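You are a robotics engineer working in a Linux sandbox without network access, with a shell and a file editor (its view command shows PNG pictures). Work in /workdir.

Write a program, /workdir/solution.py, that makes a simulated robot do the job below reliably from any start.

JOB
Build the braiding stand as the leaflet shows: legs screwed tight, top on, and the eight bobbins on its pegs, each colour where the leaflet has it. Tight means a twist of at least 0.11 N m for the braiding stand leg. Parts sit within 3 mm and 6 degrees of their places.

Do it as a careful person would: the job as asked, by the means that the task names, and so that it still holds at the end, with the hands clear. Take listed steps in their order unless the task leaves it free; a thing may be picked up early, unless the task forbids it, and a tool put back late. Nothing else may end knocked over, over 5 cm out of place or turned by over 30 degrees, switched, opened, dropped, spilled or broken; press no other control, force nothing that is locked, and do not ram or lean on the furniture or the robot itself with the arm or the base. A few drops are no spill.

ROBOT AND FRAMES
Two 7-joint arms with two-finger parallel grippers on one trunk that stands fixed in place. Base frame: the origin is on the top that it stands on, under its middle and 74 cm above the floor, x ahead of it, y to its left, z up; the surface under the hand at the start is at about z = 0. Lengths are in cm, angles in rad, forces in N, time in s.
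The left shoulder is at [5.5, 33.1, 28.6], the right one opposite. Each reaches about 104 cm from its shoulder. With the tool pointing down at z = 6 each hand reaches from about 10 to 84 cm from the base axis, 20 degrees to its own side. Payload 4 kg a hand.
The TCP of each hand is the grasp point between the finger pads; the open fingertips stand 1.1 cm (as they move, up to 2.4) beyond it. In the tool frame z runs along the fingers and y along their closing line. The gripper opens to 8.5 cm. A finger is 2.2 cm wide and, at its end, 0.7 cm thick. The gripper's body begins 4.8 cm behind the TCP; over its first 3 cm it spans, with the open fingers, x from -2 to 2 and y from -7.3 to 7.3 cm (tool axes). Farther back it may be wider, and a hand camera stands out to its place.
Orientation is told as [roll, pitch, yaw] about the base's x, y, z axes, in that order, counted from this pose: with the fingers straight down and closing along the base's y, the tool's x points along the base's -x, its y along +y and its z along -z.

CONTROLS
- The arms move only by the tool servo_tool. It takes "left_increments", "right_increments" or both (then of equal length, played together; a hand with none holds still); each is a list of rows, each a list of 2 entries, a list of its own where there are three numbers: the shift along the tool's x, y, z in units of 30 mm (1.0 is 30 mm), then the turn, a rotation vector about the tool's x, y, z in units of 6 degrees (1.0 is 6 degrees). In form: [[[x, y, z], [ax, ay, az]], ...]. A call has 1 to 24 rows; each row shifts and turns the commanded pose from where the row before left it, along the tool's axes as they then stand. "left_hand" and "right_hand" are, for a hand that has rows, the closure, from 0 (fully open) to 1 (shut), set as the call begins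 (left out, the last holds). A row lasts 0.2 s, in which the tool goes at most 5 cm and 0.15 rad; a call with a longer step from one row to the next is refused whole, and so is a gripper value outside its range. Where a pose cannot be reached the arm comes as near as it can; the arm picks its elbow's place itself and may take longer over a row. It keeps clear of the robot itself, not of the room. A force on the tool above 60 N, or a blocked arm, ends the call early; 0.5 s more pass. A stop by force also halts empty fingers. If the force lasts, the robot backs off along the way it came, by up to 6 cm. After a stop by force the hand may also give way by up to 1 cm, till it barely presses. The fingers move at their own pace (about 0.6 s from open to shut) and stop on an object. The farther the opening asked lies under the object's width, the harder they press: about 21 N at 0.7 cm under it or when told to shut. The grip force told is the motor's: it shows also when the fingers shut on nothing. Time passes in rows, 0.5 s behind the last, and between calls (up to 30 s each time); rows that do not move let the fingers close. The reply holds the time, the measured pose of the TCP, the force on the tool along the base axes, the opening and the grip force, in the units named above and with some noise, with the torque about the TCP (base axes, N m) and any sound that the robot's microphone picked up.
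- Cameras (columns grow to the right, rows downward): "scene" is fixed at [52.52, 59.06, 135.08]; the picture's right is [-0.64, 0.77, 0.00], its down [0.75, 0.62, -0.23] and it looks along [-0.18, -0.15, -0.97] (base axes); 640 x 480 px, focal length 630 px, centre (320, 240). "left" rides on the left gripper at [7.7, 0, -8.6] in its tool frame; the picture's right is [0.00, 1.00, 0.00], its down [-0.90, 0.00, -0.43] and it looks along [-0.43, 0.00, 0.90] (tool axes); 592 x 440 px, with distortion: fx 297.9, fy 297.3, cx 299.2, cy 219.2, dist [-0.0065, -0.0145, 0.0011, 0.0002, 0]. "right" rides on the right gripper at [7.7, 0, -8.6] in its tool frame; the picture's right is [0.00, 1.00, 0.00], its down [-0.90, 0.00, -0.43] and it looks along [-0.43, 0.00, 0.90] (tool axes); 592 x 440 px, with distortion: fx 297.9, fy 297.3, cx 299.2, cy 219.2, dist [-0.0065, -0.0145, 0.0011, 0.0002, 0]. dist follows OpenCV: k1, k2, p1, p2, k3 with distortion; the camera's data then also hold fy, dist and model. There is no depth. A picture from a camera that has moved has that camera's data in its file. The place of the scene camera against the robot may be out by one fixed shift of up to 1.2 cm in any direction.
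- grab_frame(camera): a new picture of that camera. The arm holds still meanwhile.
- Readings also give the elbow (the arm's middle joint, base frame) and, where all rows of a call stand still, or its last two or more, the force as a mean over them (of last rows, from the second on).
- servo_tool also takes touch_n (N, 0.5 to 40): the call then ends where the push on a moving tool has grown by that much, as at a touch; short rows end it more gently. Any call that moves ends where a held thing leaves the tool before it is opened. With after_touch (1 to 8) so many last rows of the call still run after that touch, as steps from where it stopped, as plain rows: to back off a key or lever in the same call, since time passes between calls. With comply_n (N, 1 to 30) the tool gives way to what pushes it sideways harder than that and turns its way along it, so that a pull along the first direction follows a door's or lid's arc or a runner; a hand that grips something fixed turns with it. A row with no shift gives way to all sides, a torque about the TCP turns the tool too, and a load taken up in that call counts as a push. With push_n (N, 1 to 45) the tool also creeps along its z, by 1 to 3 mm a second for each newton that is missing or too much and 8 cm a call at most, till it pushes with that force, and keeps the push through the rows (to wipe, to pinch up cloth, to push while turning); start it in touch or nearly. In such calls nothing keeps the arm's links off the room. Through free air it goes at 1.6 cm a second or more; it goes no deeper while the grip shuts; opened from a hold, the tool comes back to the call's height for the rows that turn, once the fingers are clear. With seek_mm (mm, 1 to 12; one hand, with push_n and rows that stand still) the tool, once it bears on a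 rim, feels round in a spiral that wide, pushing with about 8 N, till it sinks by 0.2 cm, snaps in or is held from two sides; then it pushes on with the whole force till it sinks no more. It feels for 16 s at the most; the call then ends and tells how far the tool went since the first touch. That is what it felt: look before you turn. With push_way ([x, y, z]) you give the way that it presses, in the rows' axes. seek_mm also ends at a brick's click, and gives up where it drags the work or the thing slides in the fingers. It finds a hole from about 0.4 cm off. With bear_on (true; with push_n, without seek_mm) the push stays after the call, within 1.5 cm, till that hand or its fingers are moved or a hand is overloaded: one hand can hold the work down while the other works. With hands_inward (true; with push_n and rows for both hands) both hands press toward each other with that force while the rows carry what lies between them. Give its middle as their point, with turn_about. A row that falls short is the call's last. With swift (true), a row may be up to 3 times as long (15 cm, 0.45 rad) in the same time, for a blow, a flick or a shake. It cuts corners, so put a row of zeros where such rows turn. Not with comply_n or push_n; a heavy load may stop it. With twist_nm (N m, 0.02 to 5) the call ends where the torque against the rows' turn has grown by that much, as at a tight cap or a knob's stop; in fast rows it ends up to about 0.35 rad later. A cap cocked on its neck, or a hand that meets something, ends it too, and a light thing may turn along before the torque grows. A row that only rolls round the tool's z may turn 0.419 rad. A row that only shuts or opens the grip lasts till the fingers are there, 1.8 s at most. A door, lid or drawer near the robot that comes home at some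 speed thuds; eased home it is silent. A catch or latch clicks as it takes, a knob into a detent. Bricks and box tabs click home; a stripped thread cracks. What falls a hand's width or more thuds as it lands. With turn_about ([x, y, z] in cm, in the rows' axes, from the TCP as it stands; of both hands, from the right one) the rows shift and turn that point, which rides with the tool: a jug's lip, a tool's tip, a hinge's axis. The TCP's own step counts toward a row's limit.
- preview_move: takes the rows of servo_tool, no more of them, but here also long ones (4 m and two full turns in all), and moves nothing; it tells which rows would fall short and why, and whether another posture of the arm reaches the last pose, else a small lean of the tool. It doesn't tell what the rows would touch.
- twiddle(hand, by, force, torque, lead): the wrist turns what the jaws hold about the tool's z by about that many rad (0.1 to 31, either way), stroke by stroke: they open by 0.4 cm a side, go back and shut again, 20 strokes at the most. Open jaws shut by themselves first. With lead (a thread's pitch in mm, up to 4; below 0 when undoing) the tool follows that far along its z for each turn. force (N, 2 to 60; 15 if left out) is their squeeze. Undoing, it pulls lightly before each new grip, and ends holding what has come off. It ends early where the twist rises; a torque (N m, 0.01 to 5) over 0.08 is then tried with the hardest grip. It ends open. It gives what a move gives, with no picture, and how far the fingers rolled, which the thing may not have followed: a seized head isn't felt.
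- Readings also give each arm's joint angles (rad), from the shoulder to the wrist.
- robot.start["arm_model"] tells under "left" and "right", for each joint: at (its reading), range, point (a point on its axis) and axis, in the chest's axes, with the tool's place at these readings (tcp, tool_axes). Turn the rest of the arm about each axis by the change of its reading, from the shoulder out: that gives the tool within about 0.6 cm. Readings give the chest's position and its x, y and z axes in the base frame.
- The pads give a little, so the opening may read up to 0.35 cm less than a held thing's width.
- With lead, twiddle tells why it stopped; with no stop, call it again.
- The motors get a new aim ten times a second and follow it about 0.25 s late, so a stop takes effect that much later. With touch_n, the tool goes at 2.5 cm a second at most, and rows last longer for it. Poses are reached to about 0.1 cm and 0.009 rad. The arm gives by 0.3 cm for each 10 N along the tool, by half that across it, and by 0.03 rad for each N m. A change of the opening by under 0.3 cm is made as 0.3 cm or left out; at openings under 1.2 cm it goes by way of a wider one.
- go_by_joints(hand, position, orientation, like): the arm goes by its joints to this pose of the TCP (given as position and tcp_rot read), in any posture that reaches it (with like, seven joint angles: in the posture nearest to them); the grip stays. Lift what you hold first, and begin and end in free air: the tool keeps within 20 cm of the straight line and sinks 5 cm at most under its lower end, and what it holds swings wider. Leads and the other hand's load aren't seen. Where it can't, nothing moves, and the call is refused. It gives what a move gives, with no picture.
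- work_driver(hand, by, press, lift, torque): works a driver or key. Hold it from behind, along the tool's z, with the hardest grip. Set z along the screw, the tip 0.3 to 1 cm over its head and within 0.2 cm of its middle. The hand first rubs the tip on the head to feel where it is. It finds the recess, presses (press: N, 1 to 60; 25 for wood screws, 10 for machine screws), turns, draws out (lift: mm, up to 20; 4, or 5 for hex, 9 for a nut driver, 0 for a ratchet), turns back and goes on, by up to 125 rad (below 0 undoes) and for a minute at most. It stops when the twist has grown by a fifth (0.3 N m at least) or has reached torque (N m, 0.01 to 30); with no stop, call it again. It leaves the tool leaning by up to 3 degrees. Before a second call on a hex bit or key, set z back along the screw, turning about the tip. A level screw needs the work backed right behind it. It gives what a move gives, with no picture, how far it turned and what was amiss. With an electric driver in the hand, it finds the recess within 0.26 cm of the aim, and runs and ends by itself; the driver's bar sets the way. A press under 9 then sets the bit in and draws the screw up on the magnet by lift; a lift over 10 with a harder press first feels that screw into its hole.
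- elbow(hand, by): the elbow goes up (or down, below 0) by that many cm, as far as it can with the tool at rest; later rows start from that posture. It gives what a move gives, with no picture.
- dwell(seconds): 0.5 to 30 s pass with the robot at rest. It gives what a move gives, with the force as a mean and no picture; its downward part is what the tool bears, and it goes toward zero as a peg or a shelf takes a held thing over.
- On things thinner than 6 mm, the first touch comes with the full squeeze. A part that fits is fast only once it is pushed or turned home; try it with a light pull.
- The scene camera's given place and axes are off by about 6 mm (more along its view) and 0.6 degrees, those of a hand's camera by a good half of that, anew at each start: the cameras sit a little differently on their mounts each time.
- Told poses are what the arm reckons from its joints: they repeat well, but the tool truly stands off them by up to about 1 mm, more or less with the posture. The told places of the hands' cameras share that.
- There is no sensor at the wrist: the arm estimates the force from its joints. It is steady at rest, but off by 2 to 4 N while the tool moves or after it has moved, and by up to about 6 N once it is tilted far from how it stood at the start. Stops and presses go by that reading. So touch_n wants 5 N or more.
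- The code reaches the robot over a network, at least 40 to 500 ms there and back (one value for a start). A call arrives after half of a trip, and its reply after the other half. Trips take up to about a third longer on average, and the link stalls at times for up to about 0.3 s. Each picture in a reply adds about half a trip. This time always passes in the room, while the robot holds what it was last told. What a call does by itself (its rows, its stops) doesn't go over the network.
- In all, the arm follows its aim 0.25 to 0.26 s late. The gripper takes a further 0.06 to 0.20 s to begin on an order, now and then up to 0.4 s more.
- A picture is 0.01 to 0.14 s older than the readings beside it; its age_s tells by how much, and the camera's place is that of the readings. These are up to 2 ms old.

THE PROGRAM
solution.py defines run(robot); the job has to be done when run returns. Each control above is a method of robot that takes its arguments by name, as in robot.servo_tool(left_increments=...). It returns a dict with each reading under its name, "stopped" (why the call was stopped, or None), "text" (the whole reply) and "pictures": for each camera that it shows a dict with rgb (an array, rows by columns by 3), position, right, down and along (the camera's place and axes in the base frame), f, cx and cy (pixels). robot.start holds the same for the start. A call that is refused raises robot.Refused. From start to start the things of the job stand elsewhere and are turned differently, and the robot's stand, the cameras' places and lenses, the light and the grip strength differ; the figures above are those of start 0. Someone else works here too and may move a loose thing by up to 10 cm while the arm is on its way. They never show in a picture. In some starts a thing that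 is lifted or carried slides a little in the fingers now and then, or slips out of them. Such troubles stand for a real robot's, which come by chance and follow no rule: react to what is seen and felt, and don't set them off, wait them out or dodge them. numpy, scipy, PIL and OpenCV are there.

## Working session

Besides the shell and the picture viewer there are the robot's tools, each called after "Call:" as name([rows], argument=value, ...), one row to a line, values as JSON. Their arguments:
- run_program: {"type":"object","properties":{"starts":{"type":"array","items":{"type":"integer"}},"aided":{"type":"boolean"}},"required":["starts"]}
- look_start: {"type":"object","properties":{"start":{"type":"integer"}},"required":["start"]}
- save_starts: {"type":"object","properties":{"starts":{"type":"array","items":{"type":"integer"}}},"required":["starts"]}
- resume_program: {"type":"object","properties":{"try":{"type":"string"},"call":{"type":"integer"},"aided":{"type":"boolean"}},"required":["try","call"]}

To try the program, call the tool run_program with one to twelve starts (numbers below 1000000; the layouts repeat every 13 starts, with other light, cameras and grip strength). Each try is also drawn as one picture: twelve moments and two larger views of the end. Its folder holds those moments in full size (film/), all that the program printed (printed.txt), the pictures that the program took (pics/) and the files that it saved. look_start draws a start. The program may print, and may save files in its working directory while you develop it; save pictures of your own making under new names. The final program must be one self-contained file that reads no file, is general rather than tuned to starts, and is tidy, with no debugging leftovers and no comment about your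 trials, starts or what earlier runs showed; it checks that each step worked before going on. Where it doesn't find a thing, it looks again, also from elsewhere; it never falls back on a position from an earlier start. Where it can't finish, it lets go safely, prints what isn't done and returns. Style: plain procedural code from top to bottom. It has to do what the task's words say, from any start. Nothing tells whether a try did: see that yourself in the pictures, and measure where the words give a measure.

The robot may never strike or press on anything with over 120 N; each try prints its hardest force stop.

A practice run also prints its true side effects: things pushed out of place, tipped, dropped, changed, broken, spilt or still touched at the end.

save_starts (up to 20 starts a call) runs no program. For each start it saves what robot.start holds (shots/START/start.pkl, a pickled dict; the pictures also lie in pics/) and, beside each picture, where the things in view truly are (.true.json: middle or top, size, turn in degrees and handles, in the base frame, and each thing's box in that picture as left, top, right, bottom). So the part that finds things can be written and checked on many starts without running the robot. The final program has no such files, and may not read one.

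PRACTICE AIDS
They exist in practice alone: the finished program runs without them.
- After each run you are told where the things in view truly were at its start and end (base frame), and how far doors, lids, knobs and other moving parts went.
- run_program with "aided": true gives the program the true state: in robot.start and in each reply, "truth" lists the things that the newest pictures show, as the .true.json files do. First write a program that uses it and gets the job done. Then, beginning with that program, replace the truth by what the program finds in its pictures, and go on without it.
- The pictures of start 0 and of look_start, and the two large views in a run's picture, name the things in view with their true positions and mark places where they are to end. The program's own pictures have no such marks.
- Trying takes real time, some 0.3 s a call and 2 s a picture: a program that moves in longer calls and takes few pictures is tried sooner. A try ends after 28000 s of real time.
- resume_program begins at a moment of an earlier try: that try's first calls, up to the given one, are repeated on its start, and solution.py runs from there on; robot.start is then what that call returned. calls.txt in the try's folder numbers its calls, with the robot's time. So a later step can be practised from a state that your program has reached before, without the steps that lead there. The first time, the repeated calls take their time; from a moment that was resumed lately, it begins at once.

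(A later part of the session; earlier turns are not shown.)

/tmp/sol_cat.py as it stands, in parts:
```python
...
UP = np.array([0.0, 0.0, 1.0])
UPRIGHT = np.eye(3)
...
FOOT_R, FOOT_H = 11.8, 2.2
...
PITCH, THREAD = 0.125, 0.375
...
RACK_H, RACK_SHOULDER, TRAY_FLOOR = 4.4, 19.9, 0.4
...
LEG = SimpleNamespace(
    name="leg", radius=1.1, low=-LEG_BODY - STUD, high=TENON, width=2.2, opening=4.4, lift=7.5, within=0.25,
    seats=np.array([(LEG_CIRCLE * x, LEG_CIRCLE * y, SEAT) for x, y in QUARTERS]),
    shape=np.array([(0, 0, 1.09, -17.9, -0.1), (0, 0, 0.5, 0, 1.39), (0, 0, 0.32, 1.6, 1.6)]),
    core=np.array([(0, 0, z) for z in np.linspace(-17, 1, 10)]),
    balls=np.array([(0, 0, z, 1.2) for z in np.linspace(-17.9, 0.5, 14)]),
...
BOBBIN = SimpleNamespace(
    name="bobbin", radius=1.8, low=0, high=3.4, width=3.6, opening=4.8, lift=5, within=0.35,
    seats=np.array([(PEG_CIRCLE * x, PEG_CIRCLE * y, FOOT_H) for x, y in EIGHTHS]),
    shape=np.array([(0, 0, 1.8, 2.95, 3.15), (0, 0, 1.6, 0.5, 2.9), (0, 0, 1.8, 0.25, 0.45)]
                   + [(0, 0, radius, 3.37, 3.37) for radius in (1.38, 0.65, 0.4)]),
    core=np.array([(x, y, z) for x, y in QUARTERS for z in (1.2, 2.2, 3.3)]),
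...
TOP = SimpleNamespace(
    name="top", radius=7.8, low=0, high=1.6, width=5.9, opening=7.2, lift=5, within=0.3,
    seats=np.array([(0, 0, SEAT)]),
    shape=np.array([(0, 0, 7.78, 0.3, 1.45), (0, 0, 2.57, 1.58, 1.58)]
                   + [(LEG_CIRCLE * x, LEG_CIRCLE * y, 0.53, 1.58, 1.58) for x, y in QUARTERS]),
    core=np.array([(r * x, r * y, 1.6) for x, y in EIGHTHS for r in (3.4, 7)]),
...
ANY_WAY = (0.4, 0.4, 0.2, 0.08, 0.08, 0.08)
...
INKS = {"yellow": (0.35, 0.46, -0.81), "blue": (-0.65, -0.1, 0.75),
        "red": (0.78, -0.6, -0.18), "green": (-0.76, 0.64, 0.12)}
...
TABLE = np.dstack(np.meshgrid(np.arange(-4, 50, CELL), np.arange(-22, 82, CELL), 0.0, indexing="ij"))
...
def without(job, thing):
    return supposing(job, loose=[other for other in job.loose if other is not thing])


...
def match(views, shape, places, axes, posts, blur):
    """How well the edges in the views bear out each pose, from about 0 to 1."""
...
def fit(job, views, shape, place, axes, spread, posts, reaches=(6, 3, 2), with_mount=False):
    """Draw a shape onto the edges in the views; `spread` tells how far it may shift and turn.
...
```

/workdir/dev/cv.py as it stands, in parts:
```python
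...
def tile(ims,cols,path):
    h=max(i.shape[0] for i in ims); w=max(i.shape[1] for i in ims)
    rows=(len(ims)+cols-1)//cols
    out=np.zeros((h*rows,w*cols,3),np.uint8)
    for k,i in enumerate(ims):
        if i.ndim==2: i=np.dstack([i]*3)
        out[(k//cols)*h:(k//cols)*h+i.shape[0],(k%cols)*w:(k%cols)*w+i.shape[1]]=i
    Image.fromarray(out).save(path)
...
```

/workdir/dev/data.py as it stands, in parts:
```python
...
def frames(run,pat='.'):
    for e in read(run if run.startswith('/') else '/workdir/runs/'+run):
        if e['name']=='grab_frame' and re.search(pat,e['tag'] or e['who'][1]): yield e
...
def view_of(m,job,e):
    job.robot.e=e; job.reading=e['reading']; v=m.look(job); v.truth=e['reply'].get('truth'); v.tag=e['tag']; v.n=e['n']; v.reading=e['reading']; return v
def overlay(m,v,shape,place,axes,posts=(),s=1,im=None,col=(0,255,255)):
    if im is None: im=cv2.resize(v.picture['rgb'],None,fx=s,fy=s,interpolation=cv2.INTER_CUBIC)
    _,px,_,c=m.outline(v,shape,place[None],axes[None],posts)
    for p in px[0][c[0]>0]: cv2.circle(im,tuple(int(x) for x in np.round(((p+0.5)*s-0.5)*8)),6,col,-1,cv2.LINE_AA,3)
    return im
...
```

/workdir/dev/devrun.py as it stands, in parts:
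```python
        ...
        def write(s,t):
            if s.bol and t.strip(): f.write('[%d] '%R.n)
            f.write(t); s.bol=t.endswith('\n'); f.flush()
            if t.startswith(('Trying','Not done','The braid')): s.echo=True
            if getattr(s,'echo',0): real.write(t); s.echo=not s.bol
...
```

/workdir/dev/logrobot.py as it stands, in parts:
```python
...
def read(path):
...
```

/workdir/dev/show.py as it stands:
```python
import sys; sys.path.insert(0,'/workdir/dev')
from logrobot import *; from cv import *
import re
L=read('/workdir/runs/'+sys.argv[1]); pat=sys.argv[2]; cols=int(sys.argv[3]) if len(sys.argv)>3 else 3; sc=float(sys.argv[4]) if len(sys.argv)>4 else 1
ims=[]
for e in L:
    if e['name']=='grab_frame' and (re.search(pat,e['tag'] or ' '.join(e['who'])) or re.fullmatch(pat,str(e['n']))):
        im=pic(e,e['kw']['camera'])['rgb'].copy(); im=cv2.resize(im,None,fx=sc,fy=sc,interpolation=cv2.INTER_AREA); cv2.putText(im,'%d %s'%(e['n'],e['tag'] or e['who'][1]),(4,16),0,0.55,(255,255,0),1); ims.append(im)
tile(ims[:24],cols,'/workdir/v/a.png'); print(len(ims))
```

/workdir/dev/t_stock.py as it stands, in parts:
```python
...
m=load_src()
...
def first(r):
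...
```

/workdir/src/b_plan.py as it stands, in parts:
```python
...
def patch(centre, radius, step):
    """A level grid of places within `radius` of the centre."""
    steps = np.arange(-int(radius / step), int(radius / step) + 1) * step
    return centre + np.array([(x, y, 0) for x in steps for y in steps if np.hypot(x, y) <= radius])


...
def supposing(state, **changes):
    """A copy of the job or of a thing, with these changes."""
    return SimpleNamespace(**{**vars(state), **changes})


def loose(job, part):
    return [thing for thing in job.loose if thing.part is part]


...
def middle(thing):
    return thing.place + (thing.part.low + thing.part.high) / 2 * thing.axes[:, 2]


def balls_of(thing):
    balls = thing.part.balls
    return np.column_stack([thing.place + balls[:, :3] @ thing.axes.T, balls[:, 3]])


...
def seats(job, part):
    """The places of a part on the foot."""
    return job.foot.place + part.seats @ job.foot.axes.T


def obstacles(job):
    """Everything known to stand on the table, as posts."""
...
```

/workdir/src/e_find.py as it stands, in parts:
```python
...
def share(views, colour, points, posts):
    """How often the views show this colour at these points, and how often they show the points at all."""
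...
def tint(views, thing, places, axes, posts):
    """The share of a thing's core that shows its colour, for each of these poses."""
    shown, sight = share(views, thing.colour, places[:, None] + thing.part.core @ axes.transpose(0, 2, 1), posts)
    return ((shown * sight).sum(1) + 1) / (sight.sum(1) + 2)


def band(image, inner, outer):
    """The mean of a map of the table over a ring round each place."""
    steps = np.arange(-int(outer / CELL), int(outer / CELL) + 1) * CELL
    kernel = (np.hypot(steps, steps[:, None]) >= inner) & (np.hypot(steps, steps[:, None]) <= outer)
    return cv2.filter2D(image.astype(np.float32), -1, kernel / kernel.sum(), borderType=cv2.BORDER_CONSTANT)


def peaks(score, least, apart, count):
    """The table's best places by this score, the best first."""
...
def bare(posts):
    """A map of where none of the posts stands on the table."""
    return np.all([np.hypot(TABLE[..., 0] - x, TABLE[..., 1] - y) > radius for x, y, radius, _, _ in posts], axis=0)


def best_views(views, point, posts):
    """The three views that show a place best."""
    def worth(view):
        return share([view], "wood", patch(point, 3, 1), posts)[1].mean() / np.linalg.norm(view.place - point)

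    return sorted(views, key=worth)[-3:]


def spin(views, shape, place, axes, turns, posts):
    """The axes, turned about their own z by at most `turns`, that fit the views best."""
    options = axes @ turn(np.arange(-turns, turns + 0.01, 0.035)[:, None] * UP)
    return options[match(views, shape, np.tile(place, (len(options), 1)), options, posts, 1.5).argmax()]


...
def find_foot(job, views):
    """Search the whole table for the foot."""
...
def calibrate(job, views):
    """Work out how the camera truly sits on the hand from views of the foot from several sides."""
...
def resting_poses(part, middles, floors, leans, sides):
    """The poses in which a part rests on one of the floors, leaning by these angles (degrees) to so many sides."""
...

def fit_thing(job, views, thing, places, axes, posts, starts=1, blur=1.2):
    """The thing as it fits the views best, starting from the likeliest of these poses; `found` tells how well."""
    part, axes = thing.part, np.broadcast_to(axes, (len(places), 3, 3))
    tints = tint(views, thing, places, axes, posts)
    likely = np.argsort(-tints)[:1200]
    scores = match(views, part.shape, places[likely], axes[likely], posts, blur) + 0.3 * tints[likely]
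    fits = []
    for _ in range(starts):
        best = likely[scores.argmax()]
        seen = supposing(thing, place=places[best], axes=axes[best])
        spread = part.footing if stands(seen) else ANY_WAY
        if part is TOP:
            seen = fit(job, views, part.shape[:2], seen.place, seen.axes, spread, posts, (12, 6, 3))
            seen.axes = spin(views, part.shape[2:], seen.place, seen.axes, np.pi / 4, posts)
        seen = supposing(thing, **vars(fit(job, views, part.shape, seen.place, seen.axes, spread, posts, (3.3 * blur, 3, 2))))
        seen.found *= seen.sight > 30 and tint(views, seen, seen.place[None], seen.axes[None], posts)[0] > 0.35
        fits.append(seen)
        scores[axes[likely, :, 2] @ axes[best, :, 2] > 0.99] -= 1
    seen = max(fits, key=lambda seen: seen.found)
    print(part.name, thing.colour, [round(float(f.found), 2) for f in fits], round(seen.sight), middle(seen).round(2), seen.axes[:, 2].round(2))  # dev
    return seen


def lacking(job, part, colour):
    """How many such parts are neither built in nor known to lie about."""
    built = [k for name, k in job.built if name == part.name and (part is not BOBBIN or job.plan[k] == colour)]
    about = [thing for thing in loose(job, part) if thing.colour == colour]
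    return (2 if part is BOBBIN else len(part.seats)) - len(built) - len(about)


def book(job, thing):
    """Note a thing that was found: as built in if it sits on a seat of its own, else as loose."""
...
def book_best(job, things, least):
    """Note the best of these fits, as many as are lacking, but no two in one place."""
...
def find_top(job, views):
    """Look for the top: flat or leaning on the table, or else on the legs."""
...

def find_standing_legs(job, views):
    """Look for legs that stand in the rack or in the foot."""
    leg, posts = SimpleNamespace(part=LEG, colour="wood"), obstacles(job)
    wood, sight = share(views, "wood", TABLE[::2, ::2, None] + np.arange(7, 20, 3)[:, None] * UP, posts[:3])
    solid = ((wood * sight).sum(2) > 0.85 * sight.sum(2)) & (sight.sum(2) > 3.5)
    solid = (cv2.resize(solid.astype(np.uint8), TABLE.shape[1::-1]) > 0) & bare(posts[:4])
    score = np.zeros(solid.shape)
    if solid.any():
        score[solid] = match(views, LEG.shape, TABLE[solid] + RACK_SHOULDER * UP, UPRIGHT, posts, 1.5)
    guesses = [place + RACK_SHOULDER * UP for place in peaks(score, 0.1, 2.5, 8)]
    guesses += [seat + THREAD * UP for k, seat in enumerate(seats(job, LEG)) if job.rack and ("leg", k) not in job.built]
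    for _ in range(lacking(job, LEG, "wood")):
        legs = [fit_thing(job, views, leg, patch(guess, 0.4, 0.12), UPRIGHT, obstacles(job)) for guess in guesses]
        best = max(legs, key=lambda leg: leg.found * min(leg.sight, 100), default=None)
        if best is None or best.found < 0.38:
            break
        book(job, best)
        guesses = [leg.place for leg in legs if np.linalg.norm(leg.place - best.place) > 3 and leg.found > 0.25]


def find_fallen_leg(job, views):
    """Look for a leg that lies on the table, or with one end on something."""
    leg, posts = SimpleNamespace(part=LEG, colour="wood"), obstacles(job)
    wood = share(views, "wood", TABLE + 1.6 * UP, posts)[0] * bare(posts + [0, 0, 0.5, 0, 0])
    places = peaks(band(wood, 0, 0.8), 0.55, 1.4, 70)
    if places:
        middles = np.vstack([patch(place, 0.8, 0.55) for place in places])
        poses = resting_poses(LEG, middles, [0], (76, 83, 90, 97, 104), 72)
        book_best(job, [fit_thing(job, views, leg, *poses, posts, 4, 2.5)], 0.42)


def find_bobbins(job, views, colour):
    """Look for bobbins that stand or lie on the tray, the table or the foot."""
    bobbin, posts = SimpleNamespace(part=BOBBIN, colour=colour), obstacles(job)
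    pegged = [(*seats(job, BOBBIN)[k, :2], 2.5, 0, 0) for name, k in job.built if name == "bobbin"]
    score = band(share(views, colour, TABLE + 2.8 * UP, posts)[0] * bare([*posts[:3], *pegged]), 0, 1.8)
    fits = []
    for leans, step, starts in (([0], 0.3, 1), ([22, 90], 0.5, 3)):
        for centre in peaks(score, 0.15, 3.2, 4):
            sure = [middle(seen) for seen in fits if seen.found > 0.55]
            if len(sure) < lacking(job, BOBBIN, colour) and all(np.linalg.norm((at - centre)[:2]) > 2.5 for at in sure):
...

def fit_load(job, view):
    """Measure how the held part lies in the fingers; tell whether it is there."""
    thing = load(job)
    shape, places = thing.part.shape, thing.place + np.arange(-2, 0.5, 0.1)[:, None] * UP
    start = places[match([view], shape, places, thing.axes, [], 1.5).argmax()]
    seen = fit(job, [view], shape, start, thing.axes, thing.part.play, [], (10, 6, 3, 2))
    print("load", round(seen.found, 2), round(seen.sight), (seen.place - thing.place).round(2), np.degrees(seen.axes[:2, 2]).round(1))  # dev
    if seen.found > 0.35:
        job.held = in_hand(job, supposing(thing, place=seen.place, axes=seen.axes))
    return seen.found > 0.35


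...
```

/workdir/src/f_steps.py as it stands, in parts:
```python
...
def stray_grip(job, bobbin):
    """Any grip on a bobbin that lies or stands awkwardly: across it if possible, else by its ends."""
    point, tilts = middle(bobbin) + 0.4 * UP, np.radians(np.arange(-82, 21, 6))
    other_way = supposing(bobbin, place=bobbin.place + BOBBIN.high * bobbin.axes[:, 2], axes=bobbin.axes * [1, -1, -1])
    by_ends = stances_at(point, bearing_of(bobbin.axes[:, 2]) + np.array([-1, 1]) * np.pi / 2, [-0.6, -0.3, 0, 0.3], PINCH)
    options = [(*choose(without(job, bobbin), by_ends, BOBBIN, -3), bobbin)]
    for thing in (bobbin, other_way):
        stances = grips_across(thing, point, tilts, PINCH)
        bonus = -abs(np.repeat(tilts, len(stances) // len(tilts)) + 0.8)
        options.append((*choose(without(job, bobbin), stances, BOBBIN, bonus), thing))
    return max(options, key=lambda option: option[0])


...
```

```bash
cat /tmp/o1 /tmp/o2; top -bn1 | head -12
```

```text
019_start500 bobbin t=58.4 foot 0.03 0.2 | top x1 0.04 q>=0.84 | [leg d=0.08 tilt 90/90 q=0.88] | leg x3 0.13 q>=0.78 | bobbin x6 0.14 q>=0.67
019_start501 bobbin t=65.8 foot 0.09 0.1 | top x1 0.11 q>=0.85 | [leg d=0.18 tilt 90/90 q=0.88] | leg x3 0.09 q>=0.76 | bobbin x6 0.18 q>=0.65
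019_start502 bobbin t=100.2 foot 0.04 0.1 | [top d=0.04 tilt 19/19 q=0.70] | [leg d=0.13 tilt 90/90 q=0.80] | leg x3 0.11 q>=0.76 | bobbin x5 0.11 q>=0.56
019_start503 bobbin t=52.3 foot 0.02 -0.0 | top x1 0.09 q>=0.86 | [leg d=0.07 tilt 90/90 q=0.87] | leg x3 0.08 q>=0.79 | bobbin x6 0.09 q>=0.69
019_start504 bobbin t=38.9 foot 0.11 0.3 | [top d=0.09 tilt 18/19 q=0.77] | BAD [leg d=3.63 tilt 0/0 q=0.46] | leg x3 0.21 q>=0.70 | MISSED leg [14.2, 11.9, 14.7] tilt 0 | BAD [bobbin d=0.37 tilt 16/0 q=0.52] | BAD [bobbin d=0.30 tilt 21/0 q=0.39] | bobbin x4 0.19 q>=0.69
019_start505 bobbin t=130.3 foot 0.05 0.3 | [top d=0.08 tilt 17/17 q=0.78] | [leg d=0.10 tilt 98/98 q=0.84] | leg x3 0.10 q>=0.67 | BAD [bobbin d=31.06 tilt 91/0 q=0.41] | bobbin x5 0.12 q>=0.64
019_start506 bobbin t=53.1 foot 0.04 0.1 | top x1 0.07 q>=0.85 | [leg d=0.12 tilt 90/90 q=0.85] | leg x3 0.13 q>=0.75 | bobbin x5 0.10 q>=0.63
019_start507 bobbin t=125.2 foot 0.05 0.1 | [top d=0.08 tilt 10/10 q=0.76] | [leg d=0.08 tilt 90/90 q=0.82] | leg x3 0.11 q>=0.69 | [bobbin d=0.18 tilt 5/0 q=0.55] | bobbin x4 0.12 q>=0.60
019_start508 bobbin t=124.0 foot 0.12 -0.1 | [top d=0.13 tilt 18/18 q=0.74] | [leg d=0.48 tilt 91/90 q=0.89] | leg x3 0.18 q>=0.71 | bobbin x6 0.09 q>=0.63
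019_start509 leg t=109.9 foot 0.10 0.2 | [top d=0.08 tilt 9/9 q=0.80] | [leg d=0.17 tilt 2/3 q=0.65] | leg x2 0.18 q>=0.64 | MISSED leg [17.2, 16.0, 10.2] tilt 11 | [bobbin d=0.21 tilt 88/90 q=0.56] | bobbin x5 0.16 q>=0.57
top - 16:47:28 up 12:32,  0 users,  load average: 1.44, 1.73, 1.09
Tasks: 82 total, 2 running, 80 sleep, 0 d-sleep, 0 stopped, 0 zombie
%Cpu(s): 52.5 us,  0.0 sy,  0.0 ni, 47.5 id,  0.0 wa,  0.0 hi,  0.0 si,  0.0 st 
MiB Mem :   3984.7 total,   3122.1 free,    726.8 used,    365.1 buff/cache     
MiB Swap:      0.0 total,      0.0 free,      0.0 used.   3257.9 avail Mem 

  PID USER      PR  NI    VIRT    RES    SHR S  %CPU  %MEM     TIME+ COMMAND
 5301 agent     20   0  880120 495556  56320 R  98.4  12.1   9:16.35 python3.13
    1 root      10 -10   66292  13872  10128 S   0.0   0.3   2:37.86 process_a+
    2 root      20   0       0      0      0 S   0.0   0.0   0:00.01 kthreadd
    3 root      20   0       0      0      0 S   0.0   0.0   0:00.00 pool_work+
    4 root       0 -20       0      0      0 I   0.0   0.0   0:00.00 kworker/R+
```

```bash
cd /workdir/dev; sleep 45; cat /tmp/o2 | tail -2; python t_stock.py after 019_start504 2>&1 | tail -42; python show.py 019_start504 after 3 0.7
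```

```text
019_start509 leg t=109.9 foot 0.10 0.2 | [top d=0.08 tilt 9/9 q=0.80] | [leg d=0.17 tilt 2/3 q=0.65] | leg x2 0.18 q>=0.64 | MISSED leg [17.2, 16.0, 10.2] tilt 11 | [bobbin d=0.21 tilt 88/90 q=0.56] | bobbin x5 0.16 q>=0.57
019_start510 bobbin t=121.8 foot 0.14 0.1 | [top d=0.09 tilt 10/10 q=0.80] | BAD [leg d=3.46 tilt 90/90 q=0.77] | leg x3 0.11 q>=0.75 | MISSED leg [9.8, 24.4, 1.1] tilt 90 | [bobbin d=0.14 tilt 89/90 q=0.68] | bobbin x5 0.14 q>=0.63
leg wood [0.75] 261 [ 6.45  9.25 11.21] [-0.  0.  1.]
leg wood [0.7] 359 [12.45 16.   11.18] [-0.  0.  1.]
leg wood [0.46] 321 [14.25 11.91 11.14] [ 0. -0.  1.]
leg wood [0.27] 304 [12.01 12.38 11.14] [-0.01  0.    1.  ]
leg wood [0.3] 342 [14.69 15.3  11.1 ] [ 0.01 -0.01  1.  ]
leg wood [0.23] 293 [10.95  9.02 11.15] [-0.01  0.    1.  ]
leg wood [0.28] 308 [13.32  9.71 11.15] [ 0.01 -0.01  1.  ]
leg wood [0.15] 379 [27.81 36.37 11.88] [-0.    0.01  1.  ]
leg wood [0.14] 652 [20.91 36.25 11.93] [-0.   -0.01  1.  ]
leg wood [0.15] 612 [20.59 29.05 11.87] [-0.01  0.    1.  ]
leg wood [0.13] 423 [27.78 29.54 11.74] [ 0.01 -0.02  1.  ]
leg wood [0.76] 261 [ 6.45  9.25 11.23] [-0.  0.  1.]
leg wood [0.7] 359 [12.45 16.   11.19] [-0.  0.  1.]
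leg wood [0.46] 321 [14.25 11.91 11.13] [ 0. -0.  1.]
leg wood [0.32] 304 [11.79 12.44 11.11] [0.01 0.   1.  ]
leg wood [0.3] 347 [14.66 15.34 11.05] [ 0.01 -0.01  1.  ]
leg wood [0.28] 308 [13.32  9.72 11.14] [ 0.01 -0.01  1.  ]
leg wood [0.7] 359 [12.45 16.   11.19] [-0.  0.  1.]
leg wood [0.46] 321 [14.25 11.91 11.12] [ 0. -0.  1.]
leg wood [0.3] 304 [12.07 12.37 11.13] [-0.01  0.    1.  ]
leg wood [0.31] 346 [14.66 15.34 11.02] [ 0.01 -0.01  1.  ]
leg wood [0.28] 308 [13.32  9.72 11.14] [ 0.01 -0.01  1.  ]
leg wood [0.46] 321 [14.26 11.91 11.07] [ 0. -0.  1.]
leg wood [0.35] 276 [12.1  12.35 11.16] [-0.01 -0.    1.  ]
leg wood [0.26] 294 [13.27  9.73 11.12] [ 0.01 -0.01  1.  ]
top wood [0.77, 0.77, 0.28] 529 [26.74 17.67  3.23] [-0.05 -0.31  0.95]
bobbin yellow [0.69] 385 [26.41 58.74  2.08] [0. 0. 1.]
bobbin yellow [0.0] 372 [13.24 60.33  2.02] [0. 0. 1.]
bobbin yellow [0.35] 393 [25.7  59.34  3.78] [0. 0. 1.]
bobbin yellow [0.0] 402 [27.74 55.93  3.95] [0. 0. 1.]
bobbin yellow [0.52, 0.0, 0.0] 351 [13.39 60.46  2.37] [0.26 0.1  0.96]
bobbin yellow [0.24, 0.24, 0.24] 400 [25.35 59.72  4.28] [ 0.21 -0.25  0.95]
bobbin yellow [0.0, 0.0, 0.0] 292 [26.3  55.6   1.74] [-0.05  0.99 -0.09]
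bobbin blue [0.82] 392 [32.16 51.39  2.15] [0. 0. 1.]
bobbin blue [0.0] 394 [32.8  50.13  2.33] [0. 0. 1.]
bobbin blue [0.0, 0.0, 0.0] 381 [32.66 50.11  2.79] [-0.18  0.46  0.87]
bobbin red [0.8] 375 [25.61 52.18  2.11] [0. 0. 1.]
bobbin red [0.78] 355 [19.02 52.95  2.03] [0. 0. 1.]
bobbin green [0.36] 330 [14.17 59.49  3.58] [0. 0. 1.]
bobbin green [0.25, 0.39, 0.35] 89 [13.37 60.38  2.34] [-0.19  0.31  0.93]
stock [] [('lw', [6.0, 15.7, 11.2], 1.0), ('lw', [6.5, 9.2, 11.2], 1.0), ('lw', [12.4, 16.0, 11.2], 1.0), ('lw', [14.3, 11.9, 11.1], 1.0), ('tw', [26.7, 17.7, 3.2], 0.95), ('by', [26.4, 58.7, 2.1], 1.0), ('by', [13.4, 60.5, 2.4], 0.96), ('bb', [32.2, 51.4, 2.2], 1.0), ('br', [25.6, 52.2, 2.1], 1.0), ('br', [19.0, 53.0, 2.0], 1.0), ('bg', [13.4, 60.4, 2.3], 0.93)]
019_start504 bobbin t=47.6 foot 0.11 0.3 | [top d=0.09 tilt 18/19 q=0.77] | BAD [leg d=3.63 tilt 0/0 q=0.46] | leg x3 0.21 q>=0.70 | MISSED leg [14.2, 11.9, 14.7] tilt 0 | BAD [bobbin d=0.37 tilt 16/0 q=0.52] | BAD [bobbin d=0.30 tilt 21/0 q=0.39] | bobbin x4 0.19 q>=0.69
9
```

View /workdir/v/a.png

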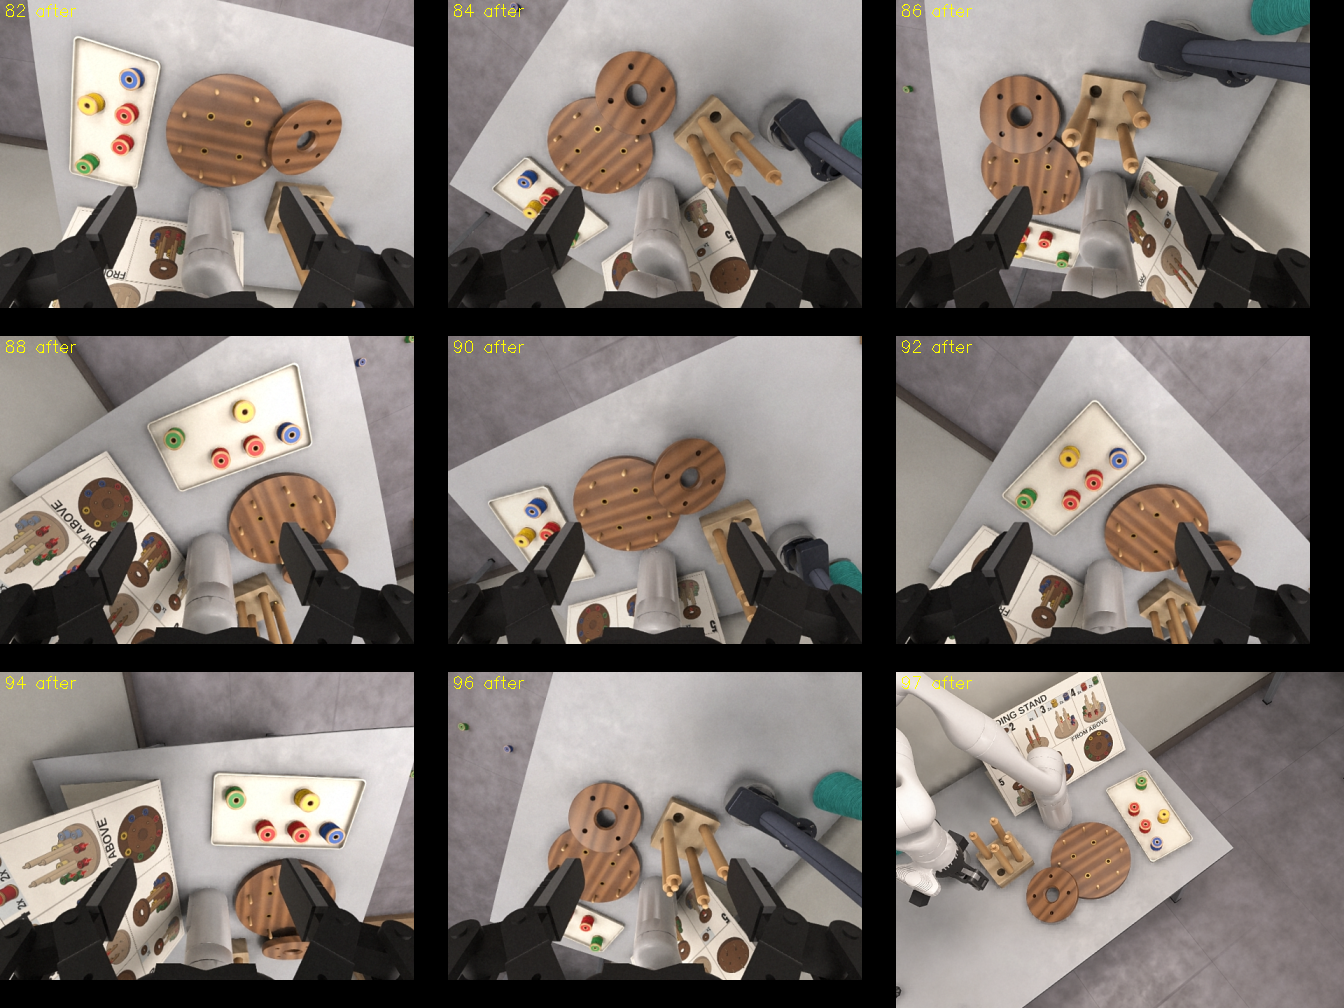

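```bash
cd /workdir && python - <<'E'
p='/workdir/src/e_find.py'; s=open(p).read()
a=s.index("def fit_thing"); b=s.index("def lacking")
s=s[:a]+'''def slide(views, leg, posts):
    """A leg's pose, slid along its axis or turned end for end, whichever fits the views best."""
    ways = [leg] if leg.axes[2, 2] > 0.5 else [leg, turned_over(leg)]
    poses = [(way.place + by * way.axes[:, 2], way.axes) for way in ways for by in np.arange(-6, 6.1, 0.2)]
    return poses[match(views, LEG.shape, *map(np.array, zip(*poses)), posts, 1.2).argmax()]


def fit_thing(job, views, thing, places, axes, posts, starts=1, blur=1.2):
    """The thing as it fits the views best, starting from the likeliest of these poses; `found` tells how well."""
    part, axes = thing.part, np.broadcast_to(axes, (len(places), 3, 3))
    tints = tint(views, thing, places, axes, posts)
    likely = np.argsort(-tints)[:1200]
    scores = match(views, part.shape, places[likely], axes[likely], posts, blur) + 0.3 * tints[likely]
    fits = []
    for _ in range(starts):
        best = likely[scores.argmax()]
        seen = supposing(thing, place=places[best], axes=axes[best])
        spread = part.footing if seen.axes[2, 2] > 0.999 else ANY_WAY
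        if part is TOP:
            seen = fit(job, views, part.shape[:2], seen.place, seen.axes, spread, posts, (12, 6, 3))
            seen.axes = spin(views, part.shape[2:], seen.place, seen.axes, np.pi / 4, posts)
        elif part is LEG and len(views) > 1:
            seen = supposing(thing, **vars(fit(job, views, part.shape, seen.place, seen.axes, spread, posts, (3.3 * blur, 3))))
            seen.place, seen.axes = slide(views, seen, posts)
        seen = supposing(thing, **vars(fit(job, views, part.shape, seen.place, seen.axes, spread, posts, (3.3 * blur, 3, 2))))
        seen.shown = tint(views, seen, seen.place[None], seen.axes[None], posts)[0]  # dev
        seen.found *= seen.sight > 30 and tint(views, seen, seen.place[None], seen.axes[None], posts)[0] > 0.48
        fits.append(seen)
        scores[axes[likely, :, 2] @ axes[best, :, 2] > 0.99] -= 1
    seen = max(fits, key=lambda seen: seen.found)
    print(part.name, thing.colour, [round(float(f.found), 2) for f in fits], "tint %.2f" % seen.shown, round(seen.sight), middle(seen).round(2), seen.axes[:, 2].round(2))  # dev
    return seen


'''+s[b:]
a=s.index("def find_standing_legs"); b=s.index("def fit_load")
s=s[:a]+'''def find_standing_legs(job, views):
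    """Look for legs that stand in the rack or in the foot."""
    leg, posts = SimpleNamespace(part=LEG, colour="wood"), obstacles(job)
    wood, sight = share(views, "wood", TABLE[::2, ::2, None] + np.arange(7, 20, 3)[:, None] * UP, posts[:3])
    solid = ((wood * sight).sum(2) > 0.85 * sight.sum(2)) & (sight.sum(2) > 3.5)
    solid = (cv2.resize(solid.astype(np.uint8), TABLE.shape[1::-1]) > 0) & bare(posts[:4])
    score = np.zeros(solid.shape)
    if solid.any():
        score[solid] = match(views, LEG.shape, TABLE[solid] + RACK_SHOULDER * UP, UPRIGHT, posts, 1.5)
    guesses = [place + RACK_SHOULDER * UP for place in peaks(score, 0.1, 2.5, 8)]
    guesses += [seat + THREAD * UP for k, seat in enumerate(seats(job, LEG)) if job.rack and ("leg", k) not in job.built]
    for _ in range(lacking(job, LEG, "wood")):
        legs = [fit_thing(job, views, leg, patch(guess, 0.4, 0.12), UPRIGHT, obstacles(job)) for guess in guesses]
        best = max(legs, key=lambda leg: leg.found * min(leg.sight, 100), default=None)
        if best is None or best.found < 0.42:
            break
        book(job, best)
        guesses = [leg.place for leg in legs if np.linalg.norm((leg.place - best.place)[:2]) > 2 and leg.found > 0.25]


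def find_stray_leg(job, views, height, leans, sides):
    """Look for a leg that leans or lies, with its middle at about this height."""
    leg, posts = SimpleNamespace(part=LEG, colour="wood"), obstacles(job)
    wood = share(views, "wood", TABLE + height * UP, posts)[0] * bare(posts[posts[:, 4] >= height] + [0, 0, 0.5, 0, 0])
    places = peaks(band(wood, 0, 0.8), 0.55, 1.4, 60)
    if places and lacking(job, LEG, "wood"):
        poses = resting_poses(LEG, np.vstack([patch(place, 0.6, 0.55) for place in places]), [0], leans, sides)
        book_best(job, [fit_thing(job, views, leg, *poses, posts, 3, 2.5)], 0.48)


def find_bobbins(job, views, colour, leans, step, least):
    """Look for bobbins on the tray, the table or the foot that lean by about these angles."""
    bobbin, posts = SimpleNamespace(part=BOBBIN, colour=colour), obstacles(job)
    known = posts[(posts[:, 2] == BOBBIN.radius) | (posts[:, 4] > 30)] + [0, 0, 0.6, 0, 0]
    score = band(share(views, colour, TABLE + 2.8 * UP, posts)[0] * bare(known), 0, 1.8)
    fits = []
    for centre in peaks(score, 0.15, 3.2, 4):
        if sum(seen.found > 0.55 for seen in fits) < lacking(job, BOBBIN, colour):
            poses = resting_poses(BOBBIN, patch(centre, 1.6, step), (TRAY_FLOOR / 2, FOOT_H - 0.1), leans, 16)
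            fits.append(fit_thing(job, best_views(views, centre + 2 * UP, posts), bobbin, *poses, posts, len(leans), 1.6))
    book_best(job, fits, least)


def take_stock(job, views):
    """Find all that is still needed in these views; give the name of what is missing, or None."""
    groups = [views] if job.mount.any() else [[view] for view in views]
    foot = next(filter(None, (find_foot(job, group) for group in groups)), None)
    if foot is None:
        return "foot"
    job.foot = foot
    if not job.mount.any():
        calibrate(job, views)
    job.loose = []
    if lacking(job, LEG, "wood"):
        find_standing_legs(job, views)
    racked = [leg.place for leg in loose(job, LEG) if leg.place[2] < RACK_SHOULDER + 1]
    if len(racked) == 4 or not job.rack:
        job.rack = racked
    find_top(job, views)
    for leans, step, least in (([0], 0.3, 0.52), ([0, 22, 90], 0.4, 0.44)):
        for colour in INKS:
            if lacking(job, BOBBIN, colour):
                find_bobbins(job, views, colour, leans, step, least)
    if lacking(job, LEG, "wood"):
        find_stray_leg(job, views, 1.6, (78, 90, 102), 72)
        find_stray_leg(job, views, 11, (5, 10, 16), 16)
    kinds = [(LEG, "wood"), *((BOBBIN, colour) for colour in INKS), (TOP, "wood")]
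    print("stock", sorted(job.built), [(t.part.name[0] + t.colour[0], middle(t).round(1).tolist(), round(float(t.axes[2, 2]), 2)) for t in job.loose])  # dev
    return next((part.name for part, colour in kinds if lacking(job, part, colour)), None)


'''+s[b:]
open(p,'w').write(s)
p='/workdir/src/b_plan.py'; s=open(p).read()
s=s.replace('''def balls_of(thing):''','''def turned_over(thing):
    return supposing(thing, place=2 * middle(thing) - thing.place, axes=thing.axes * [1, -1, -1])


def balls_of(thing):''')
open(p,'w').write(s)
p='/workdir/src/f_steps.py'; s=open(p).read()
s=s.replace("""    other_way = supposing(bobbin, place=bobbin.place + BOBBIN.high * bobbin.axes[:, 2], axes=bobbin.axes * [1, -1, -1])\n""","").replace("(bobbin, other_way)","(bobbin, turned_over(bobbin))")
open(p,'w').write(s)
E
cd dev; export OMP_NUM_THREADS=1 OPENBLAS_NUM_THREADS=1; (python t_stock.py after 019_start50{0,1,2,3,4,5} > /tmp/o1 2>&1 &) ; timeout 570 python t_stock.py after 019_start5{10,09,06,07,08,11} > /tmp/o2 2>&1; cat /tmp/o1 /tmp/o2
```

```text
019_start500 bobbin t=67.6 foot 0.03 0.2 | top x1 0.04 q>=0.84 | [leg d=0.09 tilt 90/90 q=0.88] | leg x3 0.13 q>=0.78 | BAD [bobbin d=0.37 tilt 16/0 q=0.60] | bobbin x6 0.14 q>=0.67
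019_start501 bobbin t=64.9 foot 0.09 0.1 | top x1 0.11 q>=0.85 | BAD [leg d=2.43 tilt 0/0 q=0.67] | [leg d=0.18 tilt 90/90 q=0.88] | leg x2 0.06 q>=0.76 | MISSED leg [7.0, 16.0, 11.1] tilt 0 | bobbin x6 0.18 q>=0.65
019_start502 bobbin t=104.9 foot 0.04 0.1 | [top d=0.05 tilt 19/19 q=0.70] | [leg d=0.13 tilt 90/90 q=0.80] | leg x3 0.13 q>=0.75 | bobbin x5 0.11 q>=0.57
019_start503 bobbin t=56.3 foot 0.02 -0.0 | top x1 0.09 q>=0.86 | [leg d=0.06 tilt 90/90 q=0.87] | leg x3 0.08 q>=0.79 | bobbin x6 0.09 q>=0.69
019_start504 bobbin t=53.4 foot 0.11 0.3 | [top d=0.09 tilt 18/19 q=0.77] | BAD [leg d=2.19 tilt 0/0 q=0.71] | leg x3 0.21 q>=0.70 | MISSED leg [6.0, 15.7, 11.1] tilt 0 | bobbin x5 0.19 q>=0.69
019_start505 bobbin t=108.3 foot 0.05 0.3 | [top d=0.08 tilt 17/17 q=0.78] | [leg d=0.12 tilt 98/98 q=0.84] | leg x3 0.10 q>=0.67 | bobbin x5 0.12 q>=0.64
019_start510 bobbin t=124.7 foot 0.14 0.1 | [top d=0.09 tilt 10/10 q=0.80] | BAD [leg d=3.54 tilt 90/90 q=0.79] | leg x3 0.10 q>=0.75 | MISSED leg [9.8, 24.4, 1.1] tilt 90 | [bobbin d=0.11 tilt 89/90 q=0.67] | bobbin x5 0.14 q>=0.63
019_start509 bobbin t=136.1 foot 0.10 0.2 | [top d=0.08 tilt 9/9 q=0.80] | [leg d=0.19 tilt 2/3 q=0.68] | [leg d=0.15 tilt 11/11 q=0.70] | leg x2 0.18 q>=0.65 | [bobbin d=0.21 tilt 88/90 q=0.56] | bobbin x5 0.16 q>=0.57
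019_start506 bobbin t=58.9 foot 0.04 0.1 | top x1 0.07 q>=0.85 | [leg d=0.11 tilt 90/90 q=0.86] | leg x3 0.13 q>=0.75 | bobbin x5 0.10 q>=0.63
019_start507 bobbin t=117.7 foot 0.05 0.1 | [top d=0.08 tilt 10/10 q=0.76] | [leg d=0.08 tilt 90/90 q=0.82] | leg x3 0.11 q>=0.69 | bobbin x5 0.16 q>=0.55
```

```bash
cd /workdir/dev; cat > x3.py <<'E'
from t_stock import *
import pickle
def prep(r):
    with contextlib.redirect_stdout(io.StringIO()):
        job,rep=first(r); es=list(frames(r,'after')); V=[view_of(m,job,e) for e in es[:-1]]
    return job,V,es
r=sys.argv[1]; job,V,es=prep(r)
m.find_bobbins=lambda *a:None
orig=m.slide
def slide(views,leg,posts):
    ways=[leg] if leg.axes[2,2]>0.5 else [leg,m.turned_over(leg)]
    for w in ways:
        poses=[(w.place+by*w.axes[:,2],w.axes) for by in np.arange(-6,6.1,0.5)]
        sc=m.match(views,m.LEG.shape,*map(np.array,zip(*poses)),posts,1.2)
        if sc.max()>0.3: print('   slide',m.middle(w).round(1),w.axes[:,2].round(2),(sc*100).astype(int).tolist())
    return orig(views,leg,posts)
m.slide=slide
m.take_stock(job,V)
ims=[]
for v in V:
    im=None
    for l in m.loose(job,m.LEG): im=overlay(m,v,m.LEG.shape,l.place,l.axes,m.obstacles(m.without(job,l)),1,im)
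    ims.append(im)
tile(ims[:6],3,'/workdir/v/a.png')
print([t for t in es[-1]['reply']['truth'] if t['name'].endswith('leg')])
E
python x3.py 019_start501 | grep -a slide | cut -c1-220 | head -8;  python x3.py 019_start510 | tail -9 | cut -c1-600
```

```text
   slide [13.1 18.  11.1] [-0.  0.  1.] [29, 31, 34, 35, 36, 37, 38, 38, 38, 41, 41, 44, 55, 44, 40, 38, 35, 38, 36, 33, 32, 31, 31, 31, 30]
   slide [ 9.   9.9 11.1] [-0.  0.  1.] [29, 30, 31, 32, 32, 32, 33, 34, 33, 35, 37, 43, 52, 42, 37, 33, 31, 32, 30, 29, 28, 25, 24, 23, 24]
   slide [ 7.1 16.  11.2] [ 0. -0.  1.] [24, 24, 25, 25, 26, 26, 26, 27, 28, 29, 29, 34, 46, 38, 35, 37, 42, 46, 43, 42, 40, 41, 40, 39, 37]
   slide [ 9.   9.9 11.1] [-0.  0.  1.] [28, 29, 30, 31, 31, 31, 32, 33, 32, 34, 37, 42, 52, 42, 36, 33, 31, 32, 30, 29, 28, 25, 24, 23, 24]
   slide [ 7.1 16.  13.4] [ 0. -0.  1.] [26, 26, 26, 27, 29, 30, 31, 41, 42, 36, 37, 41, 47, 46, 43, 42, 42, 42, 42, 39, 36, 34, 32, 30, 30]
   slide [ 7.1 16.  13.5] [0. 0. 1.] [27, 28, 28, 29, 30, 31, 33, 44, 43, 37, 39, 43, 49, 48, 45, 44, 43, 43, 43, 39, 36, 34, 32, 31, 30]
   slide [30.4 21.3  1.2] [ 0.89 -0.45 -0.  ] [30, 32, 33, 34, 36, 38, 39, 40, 42, 46, 44, 48, 65, 50, 44, 48, 45, 43, 41, 39, 37, 36, 34, 33, 32]
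   slide [30.4 21.3  1.2] [-0.89  0.45  0.  ] [31, 33, 34, 35, 37, 39, 41, 43, 44, 48, 53, 46, 50, 61, 52, 50, 48, 46, 45, 44, 42, 40, 37, 35, 34]
   slide [13.2 24.6  1.2] [ 1.    0.08 -0.  ] [17, 19, 27, 30, 28, 39, 54, 47, 50, 57, 61, 63, 62, 62, 61, 58, 58, 55, 54, 56, 56, 56, 56, 56, 54]
   slide [13.2 24.6  1.2] [-1.   -0.08  0.  ] [51, 51, 52, 52, 51, 51, 50, 50, 52, 56, 57, 59, 60, 60, 61, 59, 57, 53, 51, 58, 47, 42, 36, 31, 26]
   slide [11.8 24.5  1.2] [-1.   -0.08 -0.  ] [53, 50, 51, 50, 50, 52, 56, 57, 59, 60, 60, 61, 60, 57, 53, 51, 58, 48, 42, 36, 31, 27, 26, 24, 20]
   slide [11.8 24.5  1.2] [1.   0.08 0.  ] [10, 12, 15, 18, 20, 27, 30, 28, 40, 53, 47, 51, 57, 61, 63, 62, 62, 61, 58, 58, 55, 55, 56, 56, 56]
   slide [14.5 24.7  1.2] [ 1.    0.09 -0.01] [29, 26, 31, 49, 49, 47, 55, 59, 61, 61, 62, 62, 60, 57, 56, 53, 55, 56, 57, 56, 56, 54, 54, 52, 51]
   slide [14.5 24.7  1.2] [-1.   -0.09  0.01] [45, 47, 48, 52, 51, 52, 51, 52, 50, 50, 49, 53, 56, 58, 60, 60, 59, 60, 58, 56, 51, 54, 54, 43, 39]
leg wood [0.79, 0.78, 0.79] tint 0.97 188 [13.33 24.62  1.18] [1.   0.08 0.  ]
stock [] [('lw', [4.5, 19.9, 11.2], 1.0), ('lw', [10.8, 20.5, 11.2], 1.0), ('lw', [5.0, 13.5, 11.1], 1.0), ('tw', [28.3, 21.7, 2.1], 0.99), ('lw', [13.3, 24.6, 1.2], 0.0)]
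[{'name': 'braiding stand leg', 'centre': [9.8, 24.4, 1.1], 'size': [2.2, 2.2, 20.7], 'yaw': -86.0, 'tilt': 90, 'foot_top_z': [-0.4, 2.6]}, {'name': 'braiding stand leg', 'centre': [5.0, 13.6, 11.1], 'size': [2.2, 2.2, 20.7], 'yaw': 95.0, 'tilt': 0, 'foot_top_z': [0.8, 21.5]}, {'name': 'braiding stand leg', 'centre': [10.9, 20.5, 11.1], 'size': [2.2, 2.2, 20.7], 'yaw': 95.0, 'tilt': 0, 'foot_top_z': [0.8, 21.5]}, {'name': 'braiding stand leg', 'centre': [4.5, 20.0, 11.1], 'size': [2.2, 2.2, 20.7], 'yaw': 95.0, 'tilt': 0, 'foot_top_z': [0.8, 21.5]}]
```

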